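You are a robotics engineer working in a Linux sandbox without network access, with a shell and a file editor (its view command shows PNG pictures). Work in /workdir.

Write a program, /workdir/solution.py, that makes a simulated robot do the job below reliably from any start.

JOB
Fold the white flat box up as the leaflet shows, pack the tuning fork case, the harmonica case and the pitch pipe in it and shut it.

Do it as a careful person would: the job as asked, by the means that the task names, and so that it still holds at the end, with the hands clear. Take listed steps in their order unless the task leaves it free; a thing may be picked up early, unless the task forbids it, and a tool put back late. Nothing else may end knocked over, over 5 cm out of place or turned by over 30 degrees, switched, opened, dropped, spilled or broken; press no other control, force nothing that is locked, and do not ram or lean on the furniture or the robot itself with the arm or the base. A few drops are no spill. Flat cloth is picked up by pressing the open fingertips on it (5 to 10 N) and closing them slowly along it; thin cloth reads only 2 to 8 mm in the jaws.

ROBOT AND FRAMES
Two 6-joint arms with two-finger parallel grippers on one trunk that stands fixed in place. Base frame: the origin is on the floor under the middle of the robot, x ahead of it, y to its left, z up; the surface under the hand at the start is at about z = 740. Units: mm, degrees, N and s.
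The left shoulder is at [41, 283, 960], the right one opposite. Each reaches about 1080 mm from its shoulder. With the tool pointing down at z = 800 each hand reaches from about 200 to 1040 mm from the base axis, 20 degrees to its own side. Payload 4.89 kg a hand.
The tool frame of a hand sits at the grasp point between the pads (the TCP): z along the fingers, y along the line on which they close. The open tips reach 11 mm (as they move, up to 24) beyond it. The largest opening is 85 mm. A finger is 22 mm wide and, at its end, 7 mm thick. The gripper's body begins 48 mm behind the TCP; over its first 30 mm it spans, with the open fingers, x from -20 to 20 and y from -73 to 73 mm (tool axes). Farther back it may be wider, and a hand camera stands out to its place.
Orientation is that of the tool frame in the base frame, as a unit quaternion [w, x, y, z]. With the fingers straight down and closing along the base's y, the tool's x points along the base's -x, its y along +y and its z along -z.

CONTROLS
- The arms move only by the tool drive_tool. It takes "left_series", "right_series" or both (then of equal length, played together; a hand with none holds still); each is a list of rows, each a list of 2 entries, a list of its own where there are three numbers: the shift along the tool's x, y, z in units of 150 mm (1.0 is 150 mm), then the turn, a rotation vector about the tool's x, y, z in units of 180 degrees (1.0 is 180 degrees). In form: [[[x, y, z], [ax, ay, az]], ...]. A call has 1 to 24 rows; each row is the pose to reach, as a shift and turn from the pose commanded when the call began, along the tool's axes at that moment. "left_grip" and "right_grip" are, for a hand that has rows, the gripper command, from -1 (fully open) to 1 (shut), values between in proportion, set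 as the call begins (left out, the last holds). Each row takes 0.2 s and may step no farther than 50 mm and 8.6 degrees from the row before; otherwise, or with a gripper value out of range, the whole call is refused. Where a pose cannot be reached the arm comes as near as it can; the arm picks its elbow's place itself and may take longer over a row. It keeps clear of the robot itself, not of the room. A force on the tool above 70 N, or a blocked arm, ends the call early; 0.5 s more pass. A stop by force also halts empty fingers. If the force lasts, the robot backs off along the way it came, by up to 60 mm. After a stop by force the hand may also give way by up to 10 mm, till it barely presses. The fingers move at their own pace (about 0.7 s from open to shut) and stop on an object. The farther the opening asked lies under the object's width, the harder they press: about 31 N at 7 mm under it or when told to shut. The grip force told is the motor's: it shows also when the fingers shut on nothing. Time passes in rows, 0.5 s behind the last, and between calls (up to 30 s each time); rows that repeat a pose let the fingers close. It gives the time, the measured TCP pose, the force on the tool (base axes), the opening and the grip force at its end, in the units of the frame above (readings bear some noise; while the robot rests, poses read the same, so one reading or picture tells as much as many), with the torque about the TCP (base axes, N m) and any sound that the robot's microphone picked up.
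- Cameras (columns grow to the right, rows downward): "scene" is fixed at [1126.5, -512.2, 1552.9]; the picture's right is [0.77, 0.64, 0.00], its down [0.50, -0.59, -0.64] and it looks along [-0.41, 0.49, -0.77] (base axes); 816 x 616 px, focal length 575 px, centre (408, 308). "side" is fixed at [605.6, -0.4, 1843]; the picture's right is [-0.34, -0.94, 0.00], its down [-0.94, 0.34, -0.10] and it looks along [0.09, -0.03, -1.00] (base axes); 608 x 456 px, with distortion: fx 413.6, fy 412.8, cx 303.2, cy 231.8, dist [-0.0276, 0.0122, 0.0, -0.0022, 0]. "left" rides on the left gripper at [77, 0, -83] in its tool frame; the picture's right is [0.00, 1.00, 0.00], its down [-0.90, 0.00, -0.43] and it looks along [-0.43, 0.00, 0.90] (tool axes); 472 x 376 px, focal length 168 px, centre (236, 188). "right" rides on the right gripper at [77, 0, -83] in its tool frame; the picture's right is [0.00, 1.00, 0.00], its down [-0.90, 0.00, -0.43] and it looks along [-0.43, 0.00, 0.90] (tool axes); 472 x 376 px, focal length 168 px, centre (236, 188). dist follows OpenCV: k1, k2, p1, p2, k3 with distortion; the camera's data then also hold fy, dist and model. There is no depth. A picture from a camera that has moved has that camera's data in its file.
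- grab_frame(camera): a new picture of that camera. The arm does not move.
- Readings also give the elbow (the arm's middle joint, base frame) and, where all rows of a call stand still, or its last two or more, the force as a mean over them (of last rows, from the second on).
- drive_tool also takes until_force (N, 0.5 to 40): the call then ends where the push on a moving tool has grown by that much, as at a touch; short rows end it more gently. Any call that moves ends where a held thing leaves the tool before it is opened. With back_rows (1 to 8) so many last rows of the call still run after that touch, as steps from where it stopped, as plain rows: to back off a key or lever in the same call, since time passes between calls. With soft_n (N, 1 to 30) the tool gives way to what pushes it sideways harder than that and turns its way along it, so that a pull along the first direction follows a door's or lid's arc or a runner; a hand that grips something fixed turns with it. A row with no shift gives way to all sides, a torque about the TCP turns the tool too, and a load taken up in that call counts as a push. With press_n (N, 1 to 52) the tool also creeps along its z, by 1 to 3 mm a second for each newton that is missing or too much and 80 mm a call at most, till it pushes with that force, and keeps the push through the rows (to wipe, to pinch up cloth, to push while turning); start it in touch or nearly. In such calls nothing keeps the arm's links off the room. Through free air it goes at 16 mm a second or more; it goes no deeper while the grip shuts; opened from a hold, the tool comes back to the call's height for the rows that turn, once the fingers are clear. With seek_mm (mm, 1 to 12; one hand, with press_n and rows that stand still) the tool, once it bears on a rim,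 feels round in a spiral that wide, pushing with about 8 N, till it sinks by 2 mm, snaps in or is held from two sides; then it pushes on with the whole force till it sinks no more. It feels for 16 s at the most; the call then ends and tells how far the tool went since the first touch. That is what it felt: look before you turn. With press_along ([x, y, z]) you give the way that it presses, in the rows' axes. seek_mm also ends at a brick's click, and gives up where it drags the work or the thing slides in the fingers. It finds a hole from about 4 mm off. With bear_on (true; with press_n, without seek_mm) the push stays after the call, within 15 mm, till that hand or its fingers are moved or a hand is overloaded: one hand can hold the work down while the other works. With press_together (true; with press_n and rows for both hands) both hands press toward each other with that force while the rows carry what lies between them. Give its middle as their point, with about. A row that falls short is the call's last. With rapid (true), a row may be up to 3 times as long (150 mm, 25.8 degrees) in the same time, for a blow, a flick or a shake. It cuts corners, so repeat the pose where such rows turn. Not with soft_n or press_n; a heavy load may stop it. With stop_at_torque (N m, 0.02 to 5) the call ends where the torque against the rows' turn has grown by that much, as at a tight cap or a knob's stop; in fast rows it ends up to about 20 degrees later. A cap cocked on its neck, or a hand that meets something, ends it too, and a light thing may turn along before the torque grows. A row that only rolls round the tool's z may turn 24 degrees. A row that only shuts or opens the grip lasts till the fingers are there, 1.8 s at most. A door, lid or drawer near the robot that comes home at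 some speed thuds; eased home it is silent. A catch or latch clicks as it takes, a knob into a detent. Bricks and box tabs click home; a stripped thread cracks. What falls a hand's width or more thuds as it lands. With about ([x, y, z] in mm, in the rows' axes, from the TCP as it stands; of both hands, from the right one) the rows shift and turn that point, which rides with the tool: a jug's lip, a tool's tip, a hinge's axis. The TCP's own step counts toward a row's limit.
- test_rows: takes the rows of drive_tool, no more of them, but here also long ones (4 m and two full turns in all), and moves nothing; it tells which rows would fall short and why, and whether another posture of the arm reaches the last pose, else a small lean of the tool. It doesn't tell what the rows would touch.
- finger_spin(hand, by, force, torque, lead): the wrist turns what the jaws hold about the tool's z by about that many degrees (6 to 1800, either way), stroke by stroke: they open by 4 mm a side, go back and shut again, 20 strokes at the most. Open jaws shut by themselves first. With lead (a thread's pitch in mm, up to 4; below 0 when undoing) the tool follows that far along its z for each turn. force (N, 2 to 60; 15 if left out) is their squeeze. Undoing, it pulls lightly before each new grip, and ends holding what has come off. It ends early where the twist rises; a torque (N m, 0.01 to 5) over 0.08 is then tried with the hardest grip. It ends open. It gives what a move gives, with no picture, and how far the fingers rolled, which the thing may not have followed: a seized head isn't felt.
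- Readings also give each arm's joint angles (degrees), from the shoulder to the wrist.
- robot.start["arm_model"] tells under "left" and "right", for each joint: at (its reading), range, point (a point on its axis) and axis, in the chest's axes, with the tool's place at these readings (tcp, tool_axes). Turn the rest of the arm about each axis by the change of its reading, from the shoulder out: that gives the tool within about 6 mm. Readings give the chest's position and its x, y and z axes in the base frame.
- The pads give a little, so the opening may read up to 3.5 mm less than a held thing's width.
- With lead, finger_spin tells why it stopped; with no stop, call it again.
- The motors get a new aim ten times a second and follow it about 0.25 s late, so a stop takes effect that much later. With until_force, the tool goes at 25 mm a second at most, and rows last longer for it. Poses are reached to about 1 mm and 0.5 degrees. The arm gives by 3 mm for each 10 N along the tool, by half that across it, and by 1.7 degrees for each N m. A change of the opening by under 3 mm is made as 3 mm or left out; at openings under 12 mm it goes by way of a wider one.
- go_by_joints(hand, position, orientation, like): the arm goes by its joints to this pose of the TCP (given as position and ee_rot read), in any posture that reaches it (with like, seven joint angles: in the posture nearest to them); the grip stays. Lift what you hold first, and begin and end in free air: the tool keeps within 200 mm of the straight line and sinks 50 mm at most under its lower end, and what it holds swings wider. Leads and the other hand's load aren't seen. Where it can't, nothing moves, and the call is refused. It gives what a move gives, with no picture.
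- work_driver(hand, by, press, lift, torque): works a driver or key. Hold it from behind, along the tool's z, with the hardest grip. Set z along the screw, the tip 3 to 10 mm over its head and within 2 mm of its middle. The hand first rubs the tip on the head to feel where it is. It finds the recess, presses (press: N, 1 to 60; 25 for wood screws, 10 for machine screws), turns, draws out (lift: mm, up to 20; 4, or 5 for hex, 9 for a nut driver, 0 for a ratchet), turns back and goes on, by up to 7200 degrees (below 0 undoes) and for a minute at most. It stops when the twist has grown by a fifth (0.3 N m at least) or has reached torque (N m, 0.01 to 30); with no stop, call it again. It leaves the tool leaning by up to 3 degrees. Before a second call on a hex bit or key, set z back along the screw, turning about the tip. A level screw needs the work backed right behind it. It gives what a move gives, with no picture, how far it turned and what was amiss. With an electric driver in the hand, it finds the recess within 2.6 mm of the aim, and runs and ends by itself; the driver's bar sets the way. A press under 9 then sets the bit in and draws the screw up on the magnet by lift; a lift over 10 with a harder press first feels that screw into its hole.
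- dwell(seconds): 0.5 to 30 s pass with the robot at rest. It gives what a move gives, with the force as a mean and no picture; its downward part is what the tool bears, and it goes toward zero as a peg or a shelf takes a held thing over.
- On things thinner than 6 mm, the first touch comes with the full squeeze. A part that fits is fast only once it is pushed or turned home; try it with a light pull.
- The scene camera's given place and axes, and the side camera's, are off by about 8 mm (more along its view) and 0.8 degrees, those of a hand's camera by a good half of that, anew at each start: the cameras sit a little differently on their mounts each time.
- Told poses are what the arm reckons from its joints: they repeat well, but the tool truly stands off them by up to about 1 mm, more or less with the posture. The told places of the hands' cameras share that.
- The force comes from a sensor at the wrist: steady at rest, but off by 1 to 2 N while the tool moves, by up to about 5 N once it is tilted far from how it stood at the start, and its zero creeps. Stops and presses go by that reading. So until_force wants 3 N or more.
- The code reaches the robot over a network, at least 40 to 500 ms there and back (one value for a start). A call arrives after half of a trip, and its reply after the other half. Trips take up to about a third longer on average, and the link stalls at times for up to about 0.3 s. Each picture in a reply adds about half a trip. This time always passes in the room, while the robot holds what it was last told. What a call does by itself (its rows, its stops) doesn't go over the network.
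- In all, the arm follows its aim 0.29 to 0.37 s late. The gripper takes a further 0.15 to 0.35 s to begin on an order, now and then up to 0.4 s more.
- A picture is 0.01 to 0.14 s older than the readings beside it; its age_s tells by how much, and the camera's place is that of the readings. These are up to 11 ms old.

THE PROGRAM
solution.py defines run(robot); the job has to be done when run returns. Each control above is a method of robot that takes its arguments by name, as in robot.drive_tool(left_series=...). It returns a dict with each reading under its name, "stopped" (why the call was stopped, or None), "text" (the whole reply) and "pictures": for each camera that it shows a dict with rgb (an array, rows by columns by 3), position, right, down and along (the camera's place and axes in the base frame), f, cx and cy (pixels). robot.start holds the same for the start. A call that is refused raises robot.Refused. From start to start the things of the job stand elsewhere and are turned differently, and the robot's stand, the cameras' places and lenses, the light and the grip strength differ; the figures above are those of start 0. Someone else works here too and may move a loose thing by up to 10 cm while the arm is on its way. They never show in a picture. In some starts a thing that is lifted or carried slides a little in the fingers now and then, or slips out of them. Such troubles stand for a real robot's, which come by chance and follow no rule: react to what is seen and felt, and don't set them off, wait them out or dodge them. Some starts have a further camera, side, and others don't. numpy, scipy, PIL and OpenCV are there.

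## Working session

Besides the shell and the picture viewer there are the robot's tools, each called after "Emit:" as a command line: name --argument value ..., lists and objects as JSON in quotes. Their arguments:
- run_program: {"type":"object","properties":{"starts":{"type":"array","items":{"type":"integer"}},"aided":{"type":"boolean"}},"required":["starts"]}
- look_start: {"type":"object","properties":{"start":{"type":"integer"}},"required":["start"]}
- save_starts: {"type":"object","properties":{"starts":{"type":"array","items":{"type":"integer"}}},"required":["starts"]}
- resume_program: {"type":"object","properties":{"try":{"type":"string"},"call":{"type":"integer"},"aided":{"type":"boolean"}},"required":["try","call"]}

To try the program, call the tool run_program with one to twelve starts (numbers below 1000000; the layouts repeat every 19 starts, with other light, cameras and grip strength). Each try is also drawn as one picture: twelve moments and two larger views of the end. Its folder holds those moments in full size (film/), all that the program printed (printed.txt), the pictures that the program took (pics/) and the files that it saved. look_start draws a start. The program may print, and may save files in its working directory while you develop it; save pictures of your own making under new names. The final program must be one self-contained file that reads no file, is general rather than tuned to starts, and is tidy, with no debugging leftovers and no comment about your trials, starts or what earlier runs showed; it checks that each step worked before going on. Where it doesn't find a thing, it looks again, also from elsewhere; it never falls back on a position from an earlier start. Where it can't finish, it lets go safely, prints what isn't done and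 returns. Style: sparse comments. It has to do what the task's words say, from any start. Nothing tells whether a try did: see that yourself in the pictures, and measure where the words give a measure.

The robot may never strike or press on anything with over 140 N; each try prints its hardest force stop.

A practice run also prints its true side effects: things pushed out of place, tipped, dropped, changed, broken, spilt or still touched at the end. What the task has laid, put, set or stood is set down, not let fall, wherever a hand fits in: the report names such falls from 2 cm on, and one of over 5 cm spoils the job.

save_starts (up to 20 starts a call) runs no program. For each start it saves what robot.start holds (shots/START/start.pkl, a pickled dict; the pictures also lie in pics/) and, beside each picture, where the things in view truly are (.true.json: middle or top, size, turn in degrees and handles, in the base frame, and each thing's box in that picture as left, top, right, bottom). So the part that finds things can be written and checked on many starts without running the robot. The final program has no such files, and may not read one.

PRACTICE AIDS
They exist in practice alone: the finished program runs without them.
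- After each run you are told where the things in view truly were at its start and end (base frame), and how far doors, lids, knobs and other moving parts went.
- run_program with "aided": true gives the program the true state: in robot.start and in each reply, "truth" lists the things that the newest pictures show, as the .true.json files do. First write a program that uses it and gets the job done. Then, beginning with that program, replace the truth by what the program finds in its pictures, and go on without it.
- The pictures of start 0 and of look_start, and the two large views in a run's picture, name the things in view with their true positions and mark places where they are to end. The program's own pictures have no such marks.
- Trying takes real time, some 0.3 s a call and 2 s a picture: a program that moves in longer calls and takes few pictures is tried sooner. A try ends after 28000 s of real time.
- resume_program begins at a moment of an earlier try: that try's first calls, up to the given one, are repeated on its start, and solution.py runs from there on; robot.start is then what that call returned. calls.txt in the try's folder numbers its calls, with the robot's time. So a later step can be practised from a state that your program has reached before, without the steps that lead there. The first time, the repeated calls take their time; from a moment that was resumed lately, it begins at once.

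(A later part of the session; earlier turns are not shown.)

Emit:
run_program --starts '[11,15]' --aided true

```text
start 11: the program ran to its end; ended at 143 s after 60 calls; force stops 0; side effects: music carton is still touched; picture: runs/009_start11/film.png
truly, at the start (base frame, mm): white flat box middle [626.0, -86.0, 741.0], turned 7.0 degrees; tuning fork case middle [589.0, 314.0, 750.0], turned -156.0 degrees; white flat box inside top [625.0, -84.0, 743.0], turned 7.0 degrees; harmonica case middle [631.0, -410.0, 752.0], turned -2.0 degrees; pitch pipe middle [814.0, -390.0, 749.0], turned -133.0 degrees; white flat box lid middle [602.0, 119.0, 741.0], turned to 0.0 degrees (shut 90.0, open 0.0); white flat box lid flap middle [591.0, 214.0, 741.0], turned to 0.0 degrees (shut 90.0, open 0.0); white flat box back wall middle [614.0, 19.0, 741.0], turned to -0.0 degrees (shut 90.0, open 0.0); white flat box left lid wing middle [492.0, 110.0, 741.0], turned to 0.0 degrees (shut 90.0, open 0.0); white flat box right lid wing middle [712.0, 135.0, 741.0], turned to 0.0 degrees (shut 90.0, open 0.0); white flat box left back ear middle [494.0, 5.0, 741.0], turned to 0.0 degrees (shut 90.0, open 0.0); white flat box right back ear middle [733.0, 32.0, 741.0], turned to 0.0 degrees (shut 90.0, open 0.0); white flat box inner wall middle [644.0, -245.0, 741.0], turned to 0.0 degrees (shut 90.0, open 0.0); white flat box wall top middle [641.0, -218.0, 741.0], turned to -0.0 degrees (shut 90.0, open 0.0); white flat box left side middle [506.0, -100.0, 741.0], turned to 0.0 degrees (shut 90.0, open 0.0); white flat box right side middle [745.0, -72.0, 741.0], turned to 0.0 degrees (shut 90.0, open 0.0)
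truly, at the end (base frame, mm): white flat box middle [585.0, -53.0, 741.0], turned 2.0 degrees; tuning fork case middle [589.0, 314.0, 750.0], turned -156.0 degrees; white flat box inside top [585.0, -51.0, 743.0], turned 2.0 degrees; harmonica case middle [631.0, -410.0, 752.0], turned -2.0 degrees; pitch pipe middle [814.0, -390.0, 749.0], turned -133.0 degrees; white flat box inner wall middle [590.0, -213.0, 743.0], turned to -0.7 degrees (shut 90.0, open 0.0); white flat box wall top middle [589.0, -186.0, 743.0], turned to -1.1 degrees (shut 90.0, open 0.0); white flat box front wall middle [588.0, -158.0, 742.0], turned to 1.5 degrees (shut 90.0, open 0.0); white flat box back wall middle [582.0, 53.0, 742.0], turned to 0.1 degrees (shut 90.0, open 0.0); white flat box right back ear middle [657.0, 26.0, 770.0], turned to 93.9 degrees (shut 90.0, open 0.0); white flat box left back ear middle [484.0, 50.0, 765.0], turned to 2.4 degrees (shut 90.0, open 0.0); white flat box right side middle [686.0, -50.0, 765.0], turned to 79.6 degrees (shut 90.0, open 0.0); white flat box left side middle [486.0, -56.0, 765.0], turned to 82.6 degrees (shut 90.0, open 0.0); white flat box left front ear middle [481.0, -162.0, 764.0], turned to -15.3 degrees (shut 90.0, open 0.0); white flat box right front ear middle [702.0, -154.0, 763.0], turned to -26.0 degrees (shut 90.0, open 0.0); white flat box lid middle [579.0, 153.0, 742.0], turned to -0.2 degrees (shut 90.0, open 0.0)
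truly, parts that move: white flat box lid turns from 90 (shut) to 0 (open) degrees: 0 at the start, -0.3 to 0 on the way, -0.2 at the end; white flat box lid flap turns from 90 (shut) to 0 (open) degrees: 0 at the start, 0 to 0 on the way, 0 at the end; white flat box back wall turns from 90 (shut) to 0 (open) degrees: -0 at the start, -1 to 0.1 on the way, 0.1 at the end; white flat box left lid wing turns from 90 (shut) to 0 (open) degrees: 0 at the start, 0 to 0.1 on the way, 0.1 at the end; white flat box right lid wing turns from 90 (shut) to 0 (open) degrees: 0 at the start, 0 to 0.1 on the way, 0.1 at the end; white flat box left back ear turns from 90 (shut) to 0 (open) degrees: 0 at the start, -77.2 to 2.6 on the way, 2.4 at the end; white flat box right back ear turns from 90 (shut) to 0 (open) degrees: 0 at the start, -46.3 to 172 on the way, 93.9 at the end; white flat box inner wall turns from 90 (shut) to 0 (open) degrees: 0 at the start, -0.7 to 0.2 on the way, -0.7 at the end
8 ls=83 rbe=-34 rfe=-33 rs=81 d[0.4 0.7] -1.1
ear       #30 t76 r[ 95.4 -43.1  42.2] F[ 0.2 -1.1  1. ] | lbe=-37 lfe=-8 ls=83 rbe=-34 rfe=-26 rs=81 d[0.4 0.3] -1.1
w3.1      #31 t78 r[ 96.  -43.3  42.9] F[ 4.1 -1.   1. ] | lbe=-37 lfe=-8 ls=83 rbe=-34 rfe=-26 rs=90 d[0.4 0.2] -1.1
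rest      #33 t81 r[ 95.2 -43.8  84.1] F[-0.1 -0.7 -0.9] | lbe=-37 lfe=-8 ls=83 rbe=-34 rfe=-26 rs=81 d[0.4 0.2] -1.1
hold      #35 t88 r[ -0.3 -39.1  25.6] F[-4.6 -0.7 19. ] | fw=1 lbe=-13 lfe=-8 ls=66 rbe~-34 rfe=-26 rs=80 d[-9.9  5.5] 5.4
ear       #36 t93 l[-94.7  43.8  35.2] F[0.  0.1 0.1] | fw=1 lbe=3 lfe=-8 ls=83 rbe~-34 rfe=-26 rs=81 d[-7.8  3.6] 5.8
w3.7      #37 t95 l[-98.9  45.6  36.8] F[-13.2   8.1   7.7] | fw=1 lbe=2 lfe=-8 ls=91 rbe=-33 rfe=-26 rs=81 d[-0.9  1.8] 2.8
rest      #39 t98 l[-95.5  43.3  77.2] F[-0.2  0.2 -0.2] | fw=1 lbe=2 lfe=-8 ls=83 rbe=-33 rfe=-26 rs=81 d[-0.9  1.8] 2.8
ear       #41 t104 l[95.3 43.4 34.9] F[-0.7  0.7  0.5] | fw=1 lbe=2 lfe=-8 ls=83 rbe=153 rfe=-26 rs=80 d[-0.9  2.8] 1.3
w9.9      #42 t106 l[92.9 42.9 35. ] F[-7.2  0.1  1.6] | fw=1 lbe=2 lfe=-8 ls=83 rbe=172 rfe=-26 rs=89 d[0.4 2.8] 1.0
rest      #44 t109 l[95.5 43.8 77.1] F[-0.3  0.3  0.1] | fw=1 lbe=2 lfe=-8 ls=83 rbe=98 rfe=-26 rs=80 d[0.4 3.1] 0.9
hold      #47 t116 l[ 0.4 57.6 25.1] F[-9.1  1.2 35. ] | fw=1 lbe=2 lfe=-8 ls=83 rbe=94 rfe=-26 rs=80 d[-0.9 -0.2] -0.1
probe     #48 t117 r[   0.4 -155.1   18.3] F[1.9 0.2 3.7] | lbe=2 lfe=-8 ls=83 rbe=94 rfe=-26 rs=80 d[-0.7 -0.2] -0.1
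lifted    #49 t121 r[  -0.3 -120.5   82.4] F[ 0.5  0.2 -0.4] | lbe=2 lfe=-11 ls=83 rbe=94 rfe=-26 rs=80 d[-0.3 -0.2] -0.1
let go    #50 t124 r[   0.2 -155.5   78.8] F[0.6 0.5 0.5] | lbe=2 lfe=-11 ls=83 rbe=94 rfe=-26 rs=80 d[-0.3 -0.2] -0.1
probe     #52 t127 r[   0.8 -155.4   18.9] F[-0.3  0.2  0.9] | lbe=2 lfe=-11 ls=83 rbe=94 rfe=-26 rs=80 d[-0.3 -0.2] -0.1
lifted    #53 t131 r[   0.3 -118.2   84. ] F[ 0.3  0.2 -0.8] | lbe=2 lfe=-12 ls=83 rbe=94 rfe=-26 rs=80 d[-0.3 -0.2] -0.1
let go    #54 t133 r[   0.6 -155.8   79.3] F[ 0.8 -0.   0.3] | lbe=2 lfe=-12 ls=83 rbe=94 rfe=-26 rs=80 d[-0.3 -0.2] -0.1
probe     #56 t136 r[   0.  -155.3   18.8] F[-0.7 -1.   2.9] | lbe=2 lfe=-12 ls=83 rbe=94 rfe=-26 rs=80 d[-0.3 -0.2] -0.1
lifted    #57 t140 r[  -0.  -121.7   83.5] F[-0.1 -1.  -0.8] | fw=2 iw=-1 lbe=2 lfe=-15 ls=83 rbe=94 rfe=-26 rs=80 wt=-1 d[ 0.1 -0.3] -0.2
let go    #58 t142 r[   0.2 -155.3   79.3] F[ 0.4 -1.1 -0.6] | fw=2 iw=-1 lbe=2 lfe=-15 ls=83 rbe=94 rfe=-26 rs=80 wt=-1 d[ 0.1 -0.3] -0.2
FAIL lift

start 15: the program ran to its end; ended at 150 s after 64 calls; force stops 1, the hardest at 70 N; side effects: music carton is still touched; picture: runs/009_start15/film.png
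truly, at the start (base frame, mm): white flat box middle [747.0, -39.0, 741.0], turned 12.0 degrees; tuning fork case middle [679.0, 365.0, 750.0], turned 150.0 degrees; white flat box inside top [747.0, -38.0, 743.0], turned 12.0 degrees; harmonica case middle [703.0, -301.0, 752.0], turned -176.0 degrees; pitch pipe middle [877.0, -372.0, 749.0], turned -166.0 degrees; white flat box left front ear middle [652.0, -170.0, 741.0], turned to -0.0 degrees (shut 90.0, open 0.0); white flat box left lid wing middle [595.0, 142.0, 741.0], turned to 0.0 degrees (shut 90.0, open 0.0); white flat box left back ear middle [607.0, 38.0, 741.0], turned to 0.0 degrees (shut 90.0, open 0.0); white flat box lid middle [704.0, 162.0, 741.0], turned to 0.0 degrees (shut 90.0, open 0.0); white flat box left side middle [629.0, -65.0, 741.0], turned to 0.0 degrees (shut 90.0, open 0.0); white flat box inner wall middle [781.0, -196.0, 741.0], turned to 0.0 degrees (shut 90.0, open 0.0); white flat box lid flap middle [684.0, 256.0, 741.0], turned to 0.0 degrees (shut 90.0, open 0.0); white flat box wall top middle [775.0, -170.0, 741.0], turned to -0.0 degrees (shut 90.0, open 0.0); white flat box back wall middle [725.0, 64.0, 741.0], turned to -0.0 degrees (shut 90.0, open 0.0); white flat box front wall middle [769.0, -143.0, 741.0], turned to -0.0 degrees (shut 90.0, open 0.0); white flat box right lid wing middle [811.0, 188.0, 741.0], turned to 0.0 degrees (shut 90.0, open 0.0)
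truly, at the end (base frame, mm): white flat box middle [692.0, -46.0, 741.0], turned 5.0 degrees; tuning fork case middle [679.0, 365.0, 750.0], turned 150.0 degrees; white flat box inside top [692.0, -44.0, 743.0], turned 5.0 degrees; harmonica case middle [703.0, -301.0, 752.0], turned -176.0 degrees; pitch pipe middle [877.0, -372.0, 749.0], turned -166.0 degrees; white flat box inner wall middle [705.0, -205.0, 748.0], turned to -1.0 degrees (shut 90.0, open 0.0); white flat box wall top middle [703.0, -178.0, 743.0], turned to 11.6 degrees (shut 90.0, open 0.0); white flat box back wall middle [683.0, 60.0, 741.0], turned to 0.0 degrees (shut 90.0, open 0.0); white flat box front wall middle [701.0, -151.0, 742.0], turned to 0.5 degrees (shut 90.0, open 0.0); white flat box left front ear middle [602.0, -161.0, 765.0], turned to 0.5 degrees (shut 90.0, open 0.0); white flat box left back ear middle [579.0, 50.0, 765.0], turned to -10.3 degrees (shut 90.0, open 0.0); white flat box left side middle [593.0, -54.0, 765.0], turned to 82.8 degrees (shut 90.0, open 0.0); white flat box right side middle [791.0, -37.0, 765.0], turned to 82.3 degrees (shut 90.0, open 0.0); white flat box right back ear middle [793.0, 66.0, 764.0], turned to -24.2 degrees (shut 90.0, open 0.0); white flat box right front ear middle [814.0, -140.0, 763.0], turned to -28.9 degrees (shut 90.0, open 0.0); white flat box lid middle [674.0, 160.0, 742.0], turned to -0.0 degrees (shut 90.0, open 0.0)
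truly, parts that move: white flat box left front ear turns from 90 (shut) to 0 (open) degrees: -0 at the start, -76.8 to 0.8 on the way, 0.5 at the end; white flat box left lid wing turns from 90 (shut) to 0 (open) degrees: 0 at the start, 0 to 0.1 on the way, 0.1 at the end; white flat box left back ear turns from 90 (shut) to 0 (open) degrees: 0 at the start, -76.8 to 0 on the way, -10.3 at the end; white flat box lid turns from 90 (shut) to 0 (open) degrees: 0 at the start, -0.6 to 0 on the way, -0 at the end; white flat box left side turns from 90 (shut) to 0 (open) degrees: 0 at the start, 0 to 160.9 on the way, 82.8 at the end; white flat box inner wall turns from 90 (shut) to 0 (open) degrees: 0 at the start, -1.1 to 1 on the way, -1 at the end; white flat box lid flap turns from 90 (shut) to 0 (open) degrees: 0 at the start, 0 to 0 on the way, 0 at the end; white flat box wall top turns from 90 (shut) to 0 (open) degrees: -0 at the start, -0 to 11.6 on the way, 11.6 at the end
 stop); the commande']
ear       #45 t110 l[149.9 111.7  55.7] F[-0.9 -0.5  0.7] | fw=1 iw=1 lbe=-10 ls=83 rbe=-24 rfe=-29 rs=82 d[2.3 3.7] 1.9
  ! #46 ['stops so far: 1, the hardest at 70 N']
w0.0      #46 t112 l[148.8 111.4  55. ] F[-0.8 -0.4 -0.8] | fw=1 iw=1 lbe=-10 ls=83 rbe=-24 rfe=-29 rs=82 d[1.7 4.3] 2.4
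  ! #47 ['stops so far: 1, the hardest at 70 N']
  ! #48 ['stops so far: 1, the hardest at 70 N']
rest      #48 t115 l[149.4 111.3  96.9] F[-0.4  0.2 -1.3] | fw=1 iw=1 lbe=-10 ls=83 rbe=-24 rfe=-29 rs=82 d[1.7 4.3] 2.4
  ! #50 ['stops so far: 1, the hardest at 70 N']
  ! #51 ['stops so far: 1, the hardest at 70 N']
hold      #51 t122 l[-0.7 57.  25. ] F[-7.4  4.  35.4] | fw=1 iw=1 lbe=-10 ls=83 rbe=-24 rfe=-29 rs=82 d[ 0.3 -0. ] -0.1
  ! #52 ['stops so far: 1, the hardest at 70 N']
probe     #52 t124 r[   3.5 -156.8   18.6] F[0.6 0.1 2.2] | fw=1 iw=1 lbe=-10 ls=83 rbe=-24 rfe=-29 rs=82 d[ 0.3 -0.2] -0.1
  ! #53 ['stops so far: 1, the hardest at 70 N']
lifted    #53 t128 r[   2.5 -114.1   84.1] F[-0.3  0.1  0.2] | iw=-1 lbe=-10 ls=83 rbe=-24 rfe=-29 rs=82 wt=3 d[ 0.7 -0.2] -0.3
  ! #54 ['stops so far: 1, the hardest at 70 N']
let go    #54 t130 r[   0.6 -154.7   78.5] F[-0.1  0.4  0.4] | iw=-1 lbe=-10 ls=83 rbe=-24 rfe=-29 rs=82 wt=3 d[ 0.7 -0.3] -0.3
  ! #55 ['stops so far: 1, the hardest at 70 N']
  ! #56 ['stops so far: 1, the hardest at 70 N']
probe     #56 t133 r[   1.1 -154.7   18.8] F[-0.5  0.1  0.5] | iw=-1 lbe=-10 ls=83 rbe=-24 rfe=-29 rs=82 wt=3 d[ 0.7 -0.3] -0.3
  ! #57 ['stops so far: 1, the hardest at 70 N']
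lifted    #57 t137 r[   0.7 -110.3   84.5] F[-0.3 -0.1  0.2] | iw=-1 lbe=-10 ls=83 rbe=-24 rfe=-29 rs=82 wt=7 d[ 0.7 -0.2] -0.4
  ! #58 ['stops so far: 1, the hardest at 70 N']
let go    #58 t139 r[  -0.3 -155.6   78.7] F[-0.7  0.4  0.4] | iw=-1 lbe=-10 ls=83 rbe=-24 rfe=-29 rs=82 wt=7 d[ 0.7 -0.2] -0.4
  ! #59 ['stops so far: 1, the hardest at 70 N']
  ! #60 ['stops so far: 1, the hardest at 70 N']
probe     #60 t142 r[   1.1 -155.5   18.6] F[-0.7 -0.3  2. ] | iw=-1 lbe=-10 ls=83 rbe=-24 rfe=-29 rs=82 wt=7 d[ 0.9 -0.2] -0.5
  ! #61 ['stops so far: 1, the hardest at 70 N']
lifted    #61 t146 r[   0.3 -107.3   84.7] F[-0.5 -0.1  0.3] | iw=-1 lbe=-10 ls=83 rbe=-24 rfe=-29 rs=82 wt=12 d[ 1.7 -0.1] -0.4
  ! #62 ['stops so far: 1, the hardest at 70 N']
let go    #62 t148 r[  -0.4 -155.8   78.1] F[-0.4  0.   0.4] | iw=-1 lbe=-10 ls=83 rbe=-24 rfe=-29 rs=82 wt=12 d[ 1.7 -0.1] -0.4
  ! #63 ['stops so far: 1, the hardest at 70 N']
FAIL lift
```

```bash
cd /workdir && head -42 runs/009_start11/printed.txt | cut -c1-210; echo; grep -v 'stops so far: 1, the hardest at 70 N.\]' runs/009_start15/printed.txt | head -56 | cut -c1-210
```

```text
pressed   #2 t5 r[ -2.2 -43.7  27.6] F[-1.9 -3.4  9.9] l[ 17.2 234.2  27.2] F[-3.1  3.2 12.3] |  d[ 0.  -0.2] 0.0
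dragged   #3 t8 r[ -0.6 -45.4  27.8] F[ 5.  -4.1 12.8] l[ 20.8 231.3  27.3] F[ 4.2 -6.  17.6] |  d[13.2 -6.6] 2.0
hold      #6 t16 l[41.7 42.7 24.4] F[-9.3 -0.2 39.2] |  d[0.2 0. ] -0.1
probe     #7 t18 r[-119.9  -22.9   16.3] F[ 0.6 -0.4  1.4] |  d[0.4 0. ] -0.1
lifted    #8 t22 r[-92.4 -23.8  49.2] F[-5.1 -2.  -0.9] | ls=46 d[ 2.9 -0.1] 0.2
let go    #9 t24 r[-114.4  -24.7   47.7] F[1.1 0.3 0.1] | ls=19 d[ 2.8 -0.1] 0.1
160       #11 t30 r[-67.4 -24.5  46.2] F[-12.1  -1.4  16.3] | lbe=-21 lfe=-21 ls=145 d[ 3.4 -0.1] 0.4
flat      #12 t31 r[-62.4 -24.5  37.4] F[-10.6  -3.5  25.2] | lbe=-77 lfe=-77 ls=161 d[ 3.6 -0.1] 0.2
rest      #13 t33 r[-121.8  -24.8   60.1] F[ 0.6 -0.1  0.6] | lbe=-37 lfe=-37 ls=83 d[ 3.8 -0.1] 0.1
hold      #15 t39 l[-44.2  39.5  24.3] F[-9.3 -1.1 41.9] | lbe=-37 lfe=-37 ls=83 d[-1.  0.] -0.0
probe     #16 t40 r[120.  -24.7  19. ] F[ 0.2 -0.8  1.8] | lbe=-37 lfe=-37 ls=83 d[-1.  0.] -0.0
lifted    #17 t44 r[ 92.8 -24.6  53.1] F[ 0.7 -1.2 -0.6] | lbe=-37 lfe=-37 ls=83 rs=12 d[-0.8 -0.2] -0.2
let go    #18 t46 r[116.7 -25.5  47. ] F[ 0.8 -1.  -0.2] | lbe=-37 lfe=-37 ls=83 rs=12 d[-0.6 -0.2] -0.3
160       #20 t52 r[ 70.  -24.9  48.7] F[ 3.9 -2.  16.7] | lbe=-37 lfe=-37 ls=83 rbe=-16 rfe=-16 rs=143 d[-0.4 -0.2] -0.3
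flat      #21 t53 r[ 66.9 -25.1  42.5] F[-0.6 -1.1 28.9] | lbe=-37 lfe=-37 ls=83 rbe=-46 rfe=-46 rs=153 d[-0.4 -0.2] -0.3
rest      #22 t55 r[125.1 -24.9  59.6] F[-0.  -1.3 -1. ] | lbe=-37 lfe=-37 ls=83 rbe=-34 rfe=-34 rs=82 d[-0.4 -0.2] -0.3
hold      #24 t61 l[-1.  39.  25.1] F[-4.9 -0.3 19.2] | lbe=-38 lfe=-35 ls=82 rbe=-34 rfe=-34 rs=82 d[-2.6  0.1] -1.9
ear       #25 t64 r[-95.3 -43.4  42. ] F[0.3 0.4 0.5] | lbe=-37 lfe=-8 ls=83 rbe=-34 rfe=-34 rs=82 d[-2.6  0.1] -1.9
w3.1      #26 t66 r[-96.3 -44.2  42.6] F[-4.3 -3.8  1.5] | lbe=-37 lfe=-8 ls=91 rbe=-34 rfe=-33 rs=81 d[0.4 0.7] -1.1
rest      #28 t69 r[-95.4 -43.6  83.9] F[ 0.4 -0.  -0.2] | lbe=-37 lfe=-8 ls=83 rbe=-34 rfe=-33 rs=81 d[0.4 0.7] -1.1
ear       #30 t76 r[ 95.4 -43.1  42.2] F[ 0.2 -1.1  1. ] | lbe=-37 lfe=-8 ls=83 rbe=-34 rfe=-26 rs=81 d[0.4 0.3] -1.1
w3.1      #31 t78 r[ 96.  -43.3  42.9] F[ 4.1 -1.   1. ] | lbe=-37 lfe=-8 ls=83 rbe=-34 rfe=-26 rs=90 d[0.4 0.2] -1.1
rest      #33 t81 r[ 95.2 -43.8  84.1] F[-0.1 -0.7 -0.9] | lbe=-37 lfe=-8 ls=83 rbe=-34 rfe=-26 rs=81 d[0.4 0.2] -1.1
hold      #35 t88 r[ -0.3 -39.1  25.6] F[-4.6 -0.7 19. ] | fw=1 lbe=-13 lfe=-8 ls=66 rbe~-34 rfe=-26 rs=80 d[-9.9  5.5] 5.4
ear       #36 t93 l[-94.7  43.8  35.2] F[0.  0.1 0.1] | fw=1 lbe=3 lfe=-8 ls=83 rbe~-34 rfe=-26 rs=81 d[-7.8  3.6] 5.8
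w3.7      #37 t95 l[-98.9  45.6  36.8] F[-13.2   8.1   7.7] | fw=1 lbe=2 lfe=-8 ls=91 rbe=-33 rfe=-26 rs=81 d[-0.9  1.8] 2.8
rest      #39 t98 l[-95.5  43.3  77.2] F[-0.2  0.2 -0.2] | fw=1 lbe=2 lfe=-8 ls=83 rbe=-33 rfe=-26 rs=81 d[-0.9  1.8] 2.8
ear       #41 t104 l[95.3 43.4 34.9] F[-0.7  0.7  0.5] | fw=1 lbe=2 lfe=-8 ls=83 rbe=153 rfe=-26 rs=80 d[-0.9  2.8] 1.3
w9.9      #42 t106 l[92.9 42.9 35. ] F[-7.2  0.1  1.6] | fw=1 lbe=2 lfe=-8 ls=83 rbe=172 rfe=-26 rs=89 d[0.4 2.8] 1.0
rest      #44 t109 l[95.5 43.8 77.1] F[-0.3  0.3  0.1] | fw=1 lbe=2 lfe=-8 ls=83 rbe=98 rfe=-26 rs=80 d[0.4 3.1] 0.9
hold      #47 t116 l[ 0.4 57.6 25.1] F[-9.1  1.2 35. ] | fw=1 lbe=2 lfe=-8 ls=83 rbe=94 rfe=-26 rs=80 d[-0.9 -0.2] -0.1
probe     #48 t117 r[   0.4 -155.1   18.3] F[1.9 0.2 3.7] | lbe=2 lfe=-8 ls=83 rbe=94 rfe=-26 rs=80 d[-0.7 -0.2] -0.1
lifted    #49 t121 r[  -0.3 -120.5   82.4] F[ 0.5  0.2 -0.4] | lbe=2 lfe=-11 ls=83 rbe=94 rfe=-26 rs=80 d[-0.3 -0.2] -0.1
let go    #50 t124 r[   0.2 -155.5   78.8] F[0.6 0.5 0.5] | lbe=2 lfe=-11 ls=83 rbe=94 rfe=-26 rs=80 d[-0.3 -0.2] -0.1
probe     #52 t127 r[   0.8 -155.4   18.9] F[-0.3  0.2  0.9] | lbe=2 lfe=-11 ls=83 rbe=94 rfe=-26 rs=80 d[-0.3 -0.2] -0.1
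lifted    #53 t131 r[   0.3 -118.2   84. ] F[ 0.3  0.2 -0.8] | lbe=2 lfe=-12 ls=83 rbe=94 rfe=-26 rs=80 d[-0.3 -0.2] -0.1
let go    #54 t133 r[   0.6 -155.8   79.3] F[ 0.8 -0.   0.3] | lbe=2 lfe=-12 ls=83 rbe=94 rfe=-26 rs=80 d[-0.3 -0.2] -0.1
probe     #56 t136 r[   0.  -155.3   18.8] F[-0.7 -1.   2.9] | lbe=2 lfe=-12 ls=83 rbe=94 rfe=-26 rs=80 d[-0.3 -0.2] -0.1
lifted    #57 t140 r[  -0.  -121.7   83.5] F[-0.1 -1.  -0.8] | fw=2 iw=-1 lbe=2 lfe=-15 ls=83 rbe=94 rfe=-26 rs=80 wt=-1 d[ 0.1 -0.3] -0.2
let go    #58 t142 r[   0.2 -155.3   79.3] F[ 0.4 -1.1 -0.6] | fw=2 iw=-1 lbe=2 lfe=-15 ls=83 rbe=94 rfe=-26 rs=80 wt=-1 d[ 0.1 -0.3] -0.2
FAIL lift

pressed   #2 t5 r[ -2.1 -43.1  27. ] F[-4.8 -3.  10.3] l[ 18.  234.7  27.3] F[-2.9  2.8 10.5] |  d[0.5 0.2] 0.1
dragged   #3 t8 r[  1.8 -42.9  27. ] F[ 7.4 -0.1 18.4] l[ 20.  234.9  27.4] F[ 4.2  2.5 11.2] |  d[21.   0.3] 4.3
hold      #6 t15 l[42.8 39.3 24.3] F[-11.4   4.   39.6] |  d[-0.1 -0. ] -0.0
probe     #7 t17 r[-166.4  -24.9   11.4] F[-0.1 -0.1  0.4] |  d[ 0.5 -0.1] 0.0
lifted    #8 t21 r[-138.   -25.3   44.2] F[-4.9 -1.8 -1.3] | ls=46 d[ 3.7 -0.1] 0.1
let go    #9 t23 r[-160.3  -24.3   53.7] F[-0.1  0.   0.1] | ls=20 d[ 3.7 -0.1] 0.1
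160       #11 t28 r[-71.6 -24.5  49.1] F[-10.5  -1.6  16.4] | lbe=-21 lfe=-21 ls=145 d[ 3.9 -0.2] 0.2
flat      #12 t30 r[-66.6 -24.6  39.1] F[-5.6 -0.5 21.4] | lbe=-77 lfe=-77 ls=161 d[ 3.9 -0.2] 0.2
rest      #13 t32 r[-127.8  -24.4   60.8] F[-0.2  0.2  0.1] | lbe=-37 lfe=-37 ls=83 d[ 3.9 -0.3] 0.3
hold      #15 t37 l[-44.6  39.6  24.5] F[-9.1  2.6 39.2] | lbe=-37 lfe=-37 ls=83 d[-1.   0.5] -0.0
probe     #16 t39 r[163.3 -24.3  23.6] F[ 0.4 -0.4  1.7] | lbe=-37 lfe=-37 ls=83 d[-0.8  0.5] -0.2
lifted    #17 t43 r[128.6 -24.3  56.8] F[ 0.1 -0.   0.3] | lbe=-37 lfe=-37 ls=83 rs=3 d[-1.   0.3] -0.3
let go    #18 t45 r[162.4 -24.8  52. ] F[-0.4  0.5  0.2] | lbe=-37 lfe=-37 ls=83 rs=3 d[-0.8  0.3] -0.4
probe     #20 t47 r[162.6 -24.7  23.6] F[-0.5 -0.4  1.4] | lbe=-37 lfe=-37 ls=83 rs=3 d[-0.6  0. ] -0.3
lifted    #21 t51 r[136.6 -25.8  58.7] F[ 7.2 -0.8  2. ] | lbe=-37 lfe=-37 ls=83 rs=51 d[-0.8 -0.3] -0.7
let go    #22 t53 r[160.  -24.4  51.1] F[-0.4  0.2  0.6] | lbe=-37 lfe=-37 ls=83 rs=22 d[-0.8 -0.3] -0.7
160       #24 t58 r[ 74.5 -23.8  49. ] F[10.4  1.5 14.6] | lbe=-37 lfe=-37 ls=83 rbe=-19 rfe=-19 rs=144 d[-0.7 -0.4] -0.6
flat      #25 t60 r[ 69.1 -23.5  39.4] F[ 3.3  0.9 20.1] | lbe=-37 lfe=-37 ls=83 rbe=-74 rfe=-74 rs=160 d[-0.7 -0.4] -0.6
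rest      #26 t62 r[127.3 -24.3  58.3] F[-0.3  0.1  0.3] | lbe=-37 lfe=-37 ls=83 rbe=-36 rfe=-36 rs=82 d[-0.6 -0.4] -0.6
hold      #28 t68 l[-0.7 39.4 25.1] F[-6.4  2.6 20.4] | lbe=-36 lfe=-33 ls=82 rbe=-36 rfe=-36 rs=82 d[-1.2  0.1] -1.2
ear       #29 t72 r[-96.8 -42.4  40.7] F[-0.1 -0.3  0.5] | iw=1 lbe=-36 lfe=1 ls=83 rbe=-36 rfe=-36 rs=82 d[-1.  0.] -1.4
w3.1      #30 t74 r[-97.4 -43.3  41.1] F[-1.9 -1.8  0.2] | iw=1 lbe=-36 lfe=1 ls=90 rbe=-36 rfe=-36 rs=82 d[ 0.3 -0.1] -1.0
rest      #32 t77 r[-96.9 -42.9  83.4] F[-0.1 -0.2  0.2] | iw=1 lbe=-36 lfe=1 ls=83 rbe=-36 rfe=-36 rs=82 d[ 0.3 -0.1] -1.0
ear       #34 t85 r[ 93.3 -42.4  41.6] F[-0.4 -0.2  0.1] | iw=1 lbe=-36 lfe=1 ls=83 rbe=-36 rfe=-27 rs=82 d[0.9 0. ] -0.6
w3.1      #35 t86 r[ 95.3 -43.   41.9] F[6.2 0.5 0.4] | iw=1 lbe=-36 lfe=1 ls=83 rbe=-36 rfe=-27 rs=91 d[ 0.4 -0.1] -0.9
rest      #37 t90 r[ 92.9 -42.7  83.5] F[-0.1  0.2  0.5] | iw=1 lbe=-36 lfe=1 ls=83 rbe=-36 rfe=-27 rs=82 d[ 0.4 -0.1] -0.9
hold      #39 t97 r[ -2.3 -38.8  25. ] F[-5.8 -0.5 19.2] | fw=1 iw=1 lbe=-9 ls=62 rbe~-36 rfe=-27 rs=82 d[-7.2  6. ] 5.8
ear       #40 t100 l[-95.1  44.   34.4] F[-0.3 -0.1 -0.6] | fw=1 iw=1 lbe=-10 ls=83 rbe~-36 rfe=-27 rs=82 d[-6.4  5.6] 5.9
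w3.6      #41 t102 l[-97.8  45.1  34.9] F[-7.   5.6  2.1] | fw=1 iw=1 lbe=-10 ls=90 rbe=-36 rfe=-27 rs=82 d[0.4 3.4] 2.9
rest      #43 t106 l[-95.5  43.6  76.4] F[-0.1  0.3 -0.4] | fw=1 iw=1 lbe=-10 ls=83 rbe=-36 rfe=-27 rs=82 d[0.4 3.4] 2.9
  ! #45 ['stops so far: 1, the hardest at 70 N', 'stopped in row 1 (right hand): the force on the tool passed its limit at 70 N (the readings are from after the stop); the commande']
ear       #45 t110 l[149.9 111.7  55.7] F[-0.9 -0.5  0.7] | fw=1 iw=1 lbe=-10 ls=83 rbe=-24 rfe=-29 rs=82 d[2.3 3.7] 1.9
w0.0      #46 t112 l[148.8 111.4  55. ] F[-0.8 -0.4 -0.8] | fw=1 iw=1 lbe=-10 ls=83 rbe=-24 rfe=-29 rs=82 d[1.7 4.3] 2.4
rest      #48 t115 l[149.4 111.3  96.9] F[-0.4  0.2 -1.3] | fw=1 iw=1 lbe=-10 ls=83 rbe=-24 rfe=-29 rs=82 d[1.7 4.3] 2.4
hold      #51 t122 l[-0.7 57.  25. ] F[-7.4  4.  35.4] | fw=1 iw=1 lbe=-10 ls=83 rbe=-24 rfe=-29 rs=82 d[ 0.3 -0. ] -0.1
probe     #52 t124 r[   3.5 -156.8   18.6] F[0.6 0.1 2.2] | fw=1 iw=1 lbe=-10 ls=83 rbe=-24 rfe=-29 rs=82 d[ 0.3 -0.2] -0.1
lifted    #53 t128 r[   2.5 -114.1   84.1] F[-0.3  0.1  0.2] | iw=-1 lbe=-10 ls=83 rbe=-24 rfe=-29 rs=82 wt=3 d[ 0.7 -0.2] -0.3
let go    #54 t130 r[   0.6 -154.7   78.5] F[-0.1  0.4  0.4] | iw=-1 lbe=-10 ls=83 rbe=-24 rfe=-29 rs=82 wt=3 d[ 0.7 -0.3] -0.3
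probe     #56 t133 r[   1.1 -154.7   18.8] F[-0.5  0.1  0.5] | iw=-1 lbe=-10 ls=83 rbe=-24 rfe=-29 rs=82 wt=3 d[ 0.7 -0.3] -0.3
lifted    #57 t137 r[   0.7 -110.3   84.5] F[-0.3 -0.1  0.2] | iw=-1 lbe=-10 ls=83 rbe=-24 rfe=-29 rs=82 wt=7 d[ 0.7 -0.2] -0.4
let go    #58 t139 r[  -0.3 -155.6   78.7] F[-0.7  0.4  0.4] | iw=-1 lbe=-10 ls=83 rbe=-24 rfe=-29 rs=82 wt=7 d[ 0.7 -0.2] -0.4
probe     #60 t142 r[   1.1 -155.5   18.6] F[-0.7 -0.3  2. ] | iw=-1 lbe=-10 ls=83 rbe=-24 rfe=-29 rs=82 wt=7 d[ 0.9 -0.2] -0.5
lifted    #61 t146 r[   0.3 -107.3   84.7] F[-0.5 -0.1  0.3] | iw=-1 lbe=-10 ls=83 rbe=-24 rfe=-29 rs=82 wt=12 d[ 1.7 -0.1] -0.4
let go    #62 t148 r[  -0.4 -155.8   78.1] F[-0.4  0.   0.4] | iw=-1 lbe=-10 ls=83 rbe=-24 rfe=-29 rs=82 wt=12 d[ 1.7 -0.1] -0.4
FAIL lift
```

View /workdir/runs/009_start11/film.png

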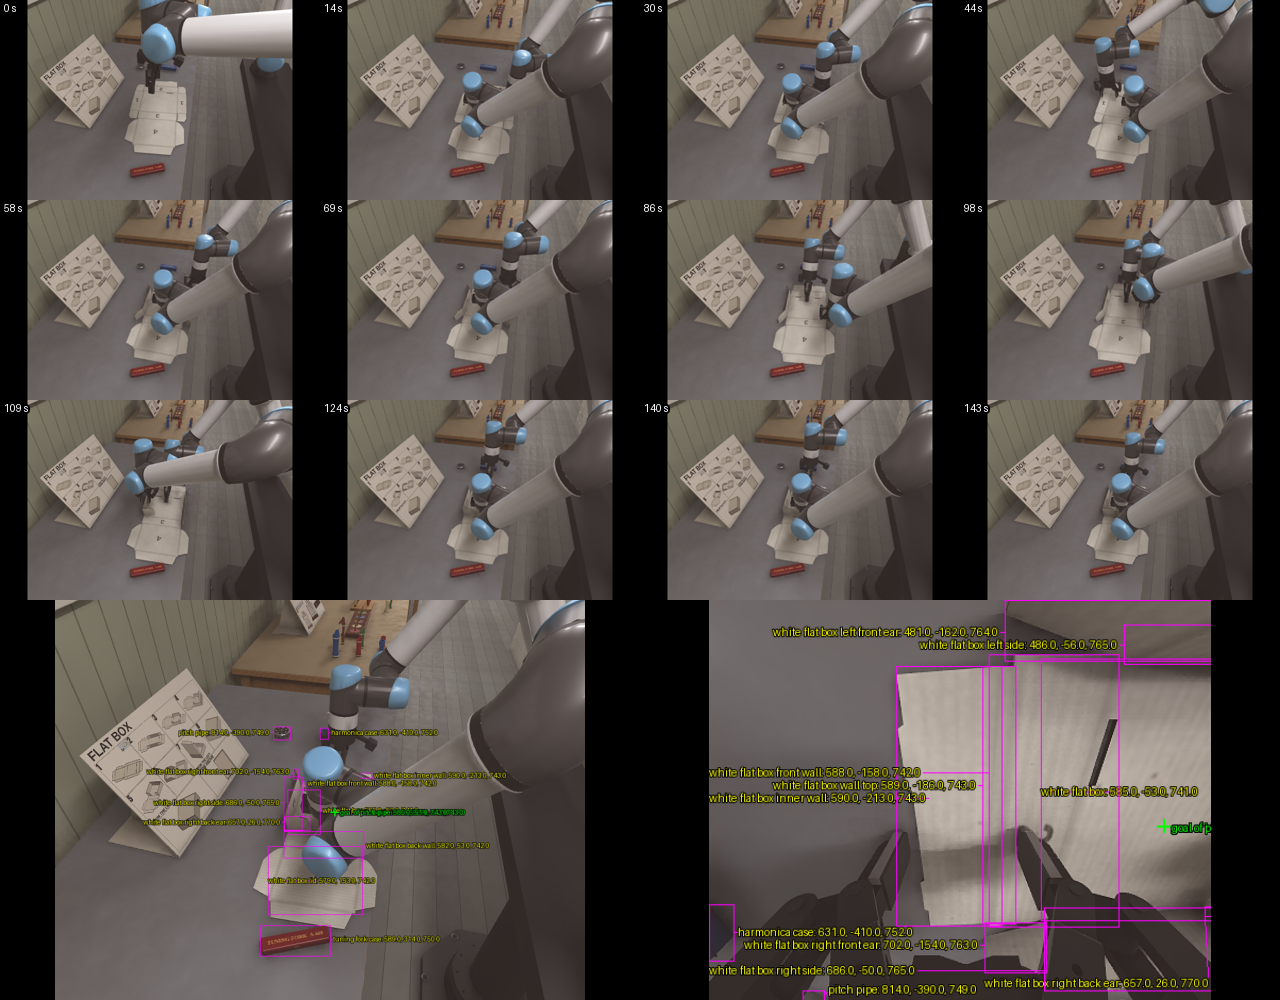

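```bash
cd /workdir && sed -n 38,48p runs/009_start15/calls.txt | cut -c1-200; ls runs/009_start15/film runs/009_start15/pics | head -60; cat dev/mock.py dev/kin.py
```

```text
38 94.8 s drive_tool
39 96.8 s drive_tool
40 99.9 s drive_tool
41 102.0 s drive_tool
42 103.8 s drive_tool
43 105.7 s drive_tool
44 109.4 s drive_tool
45 110.1 s drive_tool
46 111.8 s drive_tool
47 113.5 s drive_tool
48 114.9 s drive_tool
runs/009_start15/film:
00_0s.png
01_15s.png
02_28s.png
03_43s.png
04_58s.png
05_72s.png
06_95s.png
07_106s.png
08_115s.png
09_130s.png
10_146s.png
11_150s.png

runs/009_start15/pics:
000_left.json
000_left.png
000_right.json
000_right.png
000_scene.json
000_scene.png
000_side.json
000_side.png
065_scene.json
065_scene.png
084_scene.json
084_scene.png
import sys,json,glob,pickle,importlib.util; sys.path.insert(0,'/workdir/dev')
from kin import *
class Mock:
    class Refused(Exception): pass
    def __init__(s,start,verbose=False):
        s.start=pickle.load(open(f'/workdir/shots/{start}/start.pkl','rb')); T={}
        for f in glob.glob(f'/workdir/shots/{start}/pics/*.true.json'):
            for t in json.load(open(f))['things']: T[t['name']]=t
        s.truth=s.start['truth']=list(T.values()); s.arm={h:Arm(h) for h in ('left','right')}; s.cmd={}; s.w={}; s.t=0; s.n=0; s.v=verbose; s.warn=[]
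        for h,a in s.arm.items():
            s.cmd[h]=(np.array(s.start[h+'_position']),np.diag([-1.,1,-1])); a.q,_=a.ik(*s.cmd[h]); s.w[h]=85
    def reply(s,stopped=None):
        r={'stopped':stopped,'text':'time: 0','time':s.t,'truth':s.truth,'pictures':{}}
        for h,(p,R) in s.cmd.items():
            q=Ro.from_matrix(R).as_quat(); r.update({h+'_position':p.tolist(),h+'_ee_rot':[q[3],*q[:3]],h+'_ft_force':[0,0,0],h+'_torque':[0,0,0],h+'_width':s.w[h],h+'_gripper_force':0,h+'_joint angles':np.insert(np.degrees(s.arm[h].q),2,0).tolist()})
        return r
    def grab_frame(s,camera):
        s.n+=1; return {'truth':s.truth,'pictures':s.start['pictures']}
    def dwell(s,seconds): s.t+=seconds; s.n+=1; return s.reply()
    def drive_tool(s,**k):
        s.n+=1; c0=dict(s.cmd); hs=[h for h in s.arm if h+'_series' in k]; n=len(k[hs[0]+'_series']); assert 1<=n<=24 and all(len(k[h+'_series'])==n for h in hs)
        for h in hs:
            if h+'_grip' in k: s.w[h]=(1-k[h+'_grip'])*42.5
        worst=(1e9,); err=0; el=999; low=1e9; j6=0
        for i in range(n):
            for h in hs:
                d,rv=k[h+'_series'][i]; p=c0[h][0]+c0[h][1]@np.array(d)*150; R=c0[h][1]@Ro.from_rotvec(np.array(rv)*np.pi).as_matrix()
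                assert np.linalg.norm(p-s.cmd[h][0])<=50.01 and np.degrees(Ro.from_matrix(R@s.cmd[h][1].T).magnitude())<=8.61
                s.cmd[h]=(p,R); a=s.arm[h]; a.q,e=a.ik(p,R); err=max(err,e); el=min(el,np.degrees(a.q[2])); j6=max(j6,abs(np.degrees(a.q[5])))
            S=[a.spheres(a.q,s.w[h]) for h,a in s.arm.items()]; g,ij=gap(*S)
            if g<worst[0]: worst=(g,i,[int(x) if x<NH else 'arm%d'%(x-NH) for x in ij])
            low=min(low,min((x[NH:,2]-x[NH:,3]).min() for x in S))
        s.t+=n*.2+.8
        if s.v or err>.5 or worst[0]<15 or el<20 or low<800 or j6>165:
            import traceback
            st=[f.name+':%d'%f.lineno for f in traceback.extract_stack() if f.filename.endswith('solution.py') and f.name not in('move','go','run')]
            print('   MOCK #%d'%s.n,'/'.join(st[-3:]),hs,'err %.1f elbow %.0f j6 %.0f low %.0f gap %.0f'%(err,el,j6,low,worst[0]),worst[1:])
        return s.reply()
if __name__=='__main__':
    sp=importlib.util.spec_from_file_location('sol','/workdir/solution.py'); m=importlib.util.module_from_spec(sp); sp.loader.exec_module(m); m.DRY=True; m.print=lambda *a,**k:None
    for st in sys.argv[1:]:
        r=Mock(int(st)); print('start',st); m.run(r); print(' time %.0f calls %d'%(r.t,r.n))
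import numpy as np, pickle
from scipy.spatial.transform import Rotation as Ro
M=pickle.load(open('/workdir/shots/0/start.pkl','rb'))['arm_model']
CH=np.array([0,0,960.]); J=[0,1,3,4,5,6]
def rod(a,t):
    K=np.array([[0,-a[2],a[1]],[a[2],0,-a[0]],[-a[1],a[0],0]]); return np.eye(3)+np.sin(t)*K+(1-np.cos(t))*K@K
class Arm:
    def __init__(s,h):
        m=M[h]; s.h=h; s.at=np.radians(m['at'])[J]; s.rng=np.radians(m['range'])[J]; s.pt=np.array(m['point'])[J]+CH
        s.ax=np.array(m['axis'])[J]; s.ax/=np.linalg.norm(s.ax,axis=1)[:,None]; s.tcp=np.array(m['tcp'])+CH; s.R0=np.array(m['tool_axes']).T; s.q=s.at.copy()
    def fk(s,q):
        R=np.eye(3); t=np.zeros(3); P=[];Ax=[]
        for i in range(6):
            P.append(R@s.pt[i]+t); Ax.append(R@s.ax[i]); Ri=rod(s.ax[i],q[i]-s.at[i]); t=t+R@(s.pt[i]-Ri@s.pt[i]); R=R@Ri
        return R@s.tcp+t,R@s.R0,np.array(P),np.array(Ax)
    def ik(s,p,R,q=None,it=40):
        q=(s.q if q is None else q).copy()
        for _ in range(it):
            a,B,P,Ax=s.fk(q); e=np.r_[p-a,300*Ro.from_matrix(R@B.T).as_rotvec()]
            if np.linalg.norm(e)<.05: break
            Jm=np.r_[np.cross(Ax,a-P).T,300*Ax.T]; d=Jm.T@np.linalg.solve(Jm@Jm.T+25*np.eye(6),e)
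            q=np.clip(q+d*min(1,.3/np.abs(d).max()),s.rng[:,0],s.rng[:,1])
        return q,np.linalg.norm(e)
    def spheres(s,q,w=0):
        p,R,P,Ax=s.fk(q); L=hand_spheres(w); S=[np.r_[p+R@l[:3],l[3]] for l in L]
        def cap(a,b,r,n):
            for t in np.linspace(0,1,n): S.append(np.r_[a+(b-a)*t,r])
        z=R[:,2]; w3=p-242*z
        cap(p-140*z,p-260*z,42,5); cap(w3,P[4],42,3); 
        d=(P[4]-w3)/100; cap(P[4],P[4]+d*15,42,2); e=P[3]-P[4]; e/=np.linalg.norm(e); cap(P[4],P[3]+e*15,44,5); cap(P[3],P[2],45,10); cap(P[2],P[1],65,8)
        return np.array(S)
def hand_spheres(w):
    yo=37.6-(85-w)/2; tip=11+np.sqrt(57.1**2-yo**2)-43.3; L=[]
    for sg in (1,-1):
        for x in (-7,7):
            for z in (4,14,24): L.append((x,sg*(w/2+3.5),tip-z,4))
        L+= [(0,sg*(w/2+8),tip-38,14),(0,sg*(w/2+17),tip-52,15),(0,sg*(w/4+35),tip/2-56,16),(0,sg*(47+w/20),-62,18),(0,sg*20,-60,20)]
    L+=[(0,0,-100,38),(0,0,-125,38),(-38,12,-90,19),(-38,-12,-90,19),(-38,12,-112,19),(-38,-12,-112,19),(80,0,-97,21),(55,0,-115,12)]
    return np.array(L)
NH=len(hand_spheres(0))
def gap(a,b):
    d=np.linalg.norm(a[:,None,:3]-b[None,:,:3],axis=2)-a[:,None,3]-b[None,:,3]; i=np.unravel_index(d.argmin(),d.shape); return d.min(),i
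if __name__=='__main__':
    D=np.diag([-1.,1,-1]); A=Arm('right')
    for name,R in [('down',D),('side20',Ro.from_euler('x',20,degrees=True).as_matrix()@D),('side35',Ro.from_euler('x',35,degrees=True).as_matrix()@D),('fwd10',Ro.from_euler('y',-10,degrees=True).as_matrix()@D),('fwd20',Ro.from_euler('y',-20,degrees=True).as_matrix()@D),('back15',Ro.from_euler('y',15,degrees=True).as_matrix()@D)]:
        out=[]
        for y in (-400,-300,-200,-100,0,100,200):
            q=A.at.copy(); best=0
            for x in range(600,1150,5):
                q,e=A.ik(np.array([x,y,741.])-24*R[:,2],R,q)
                if e>.5 or np.degrees(q[2])<18: break
                best=x
            out.append(best)
        print(name,out)
```

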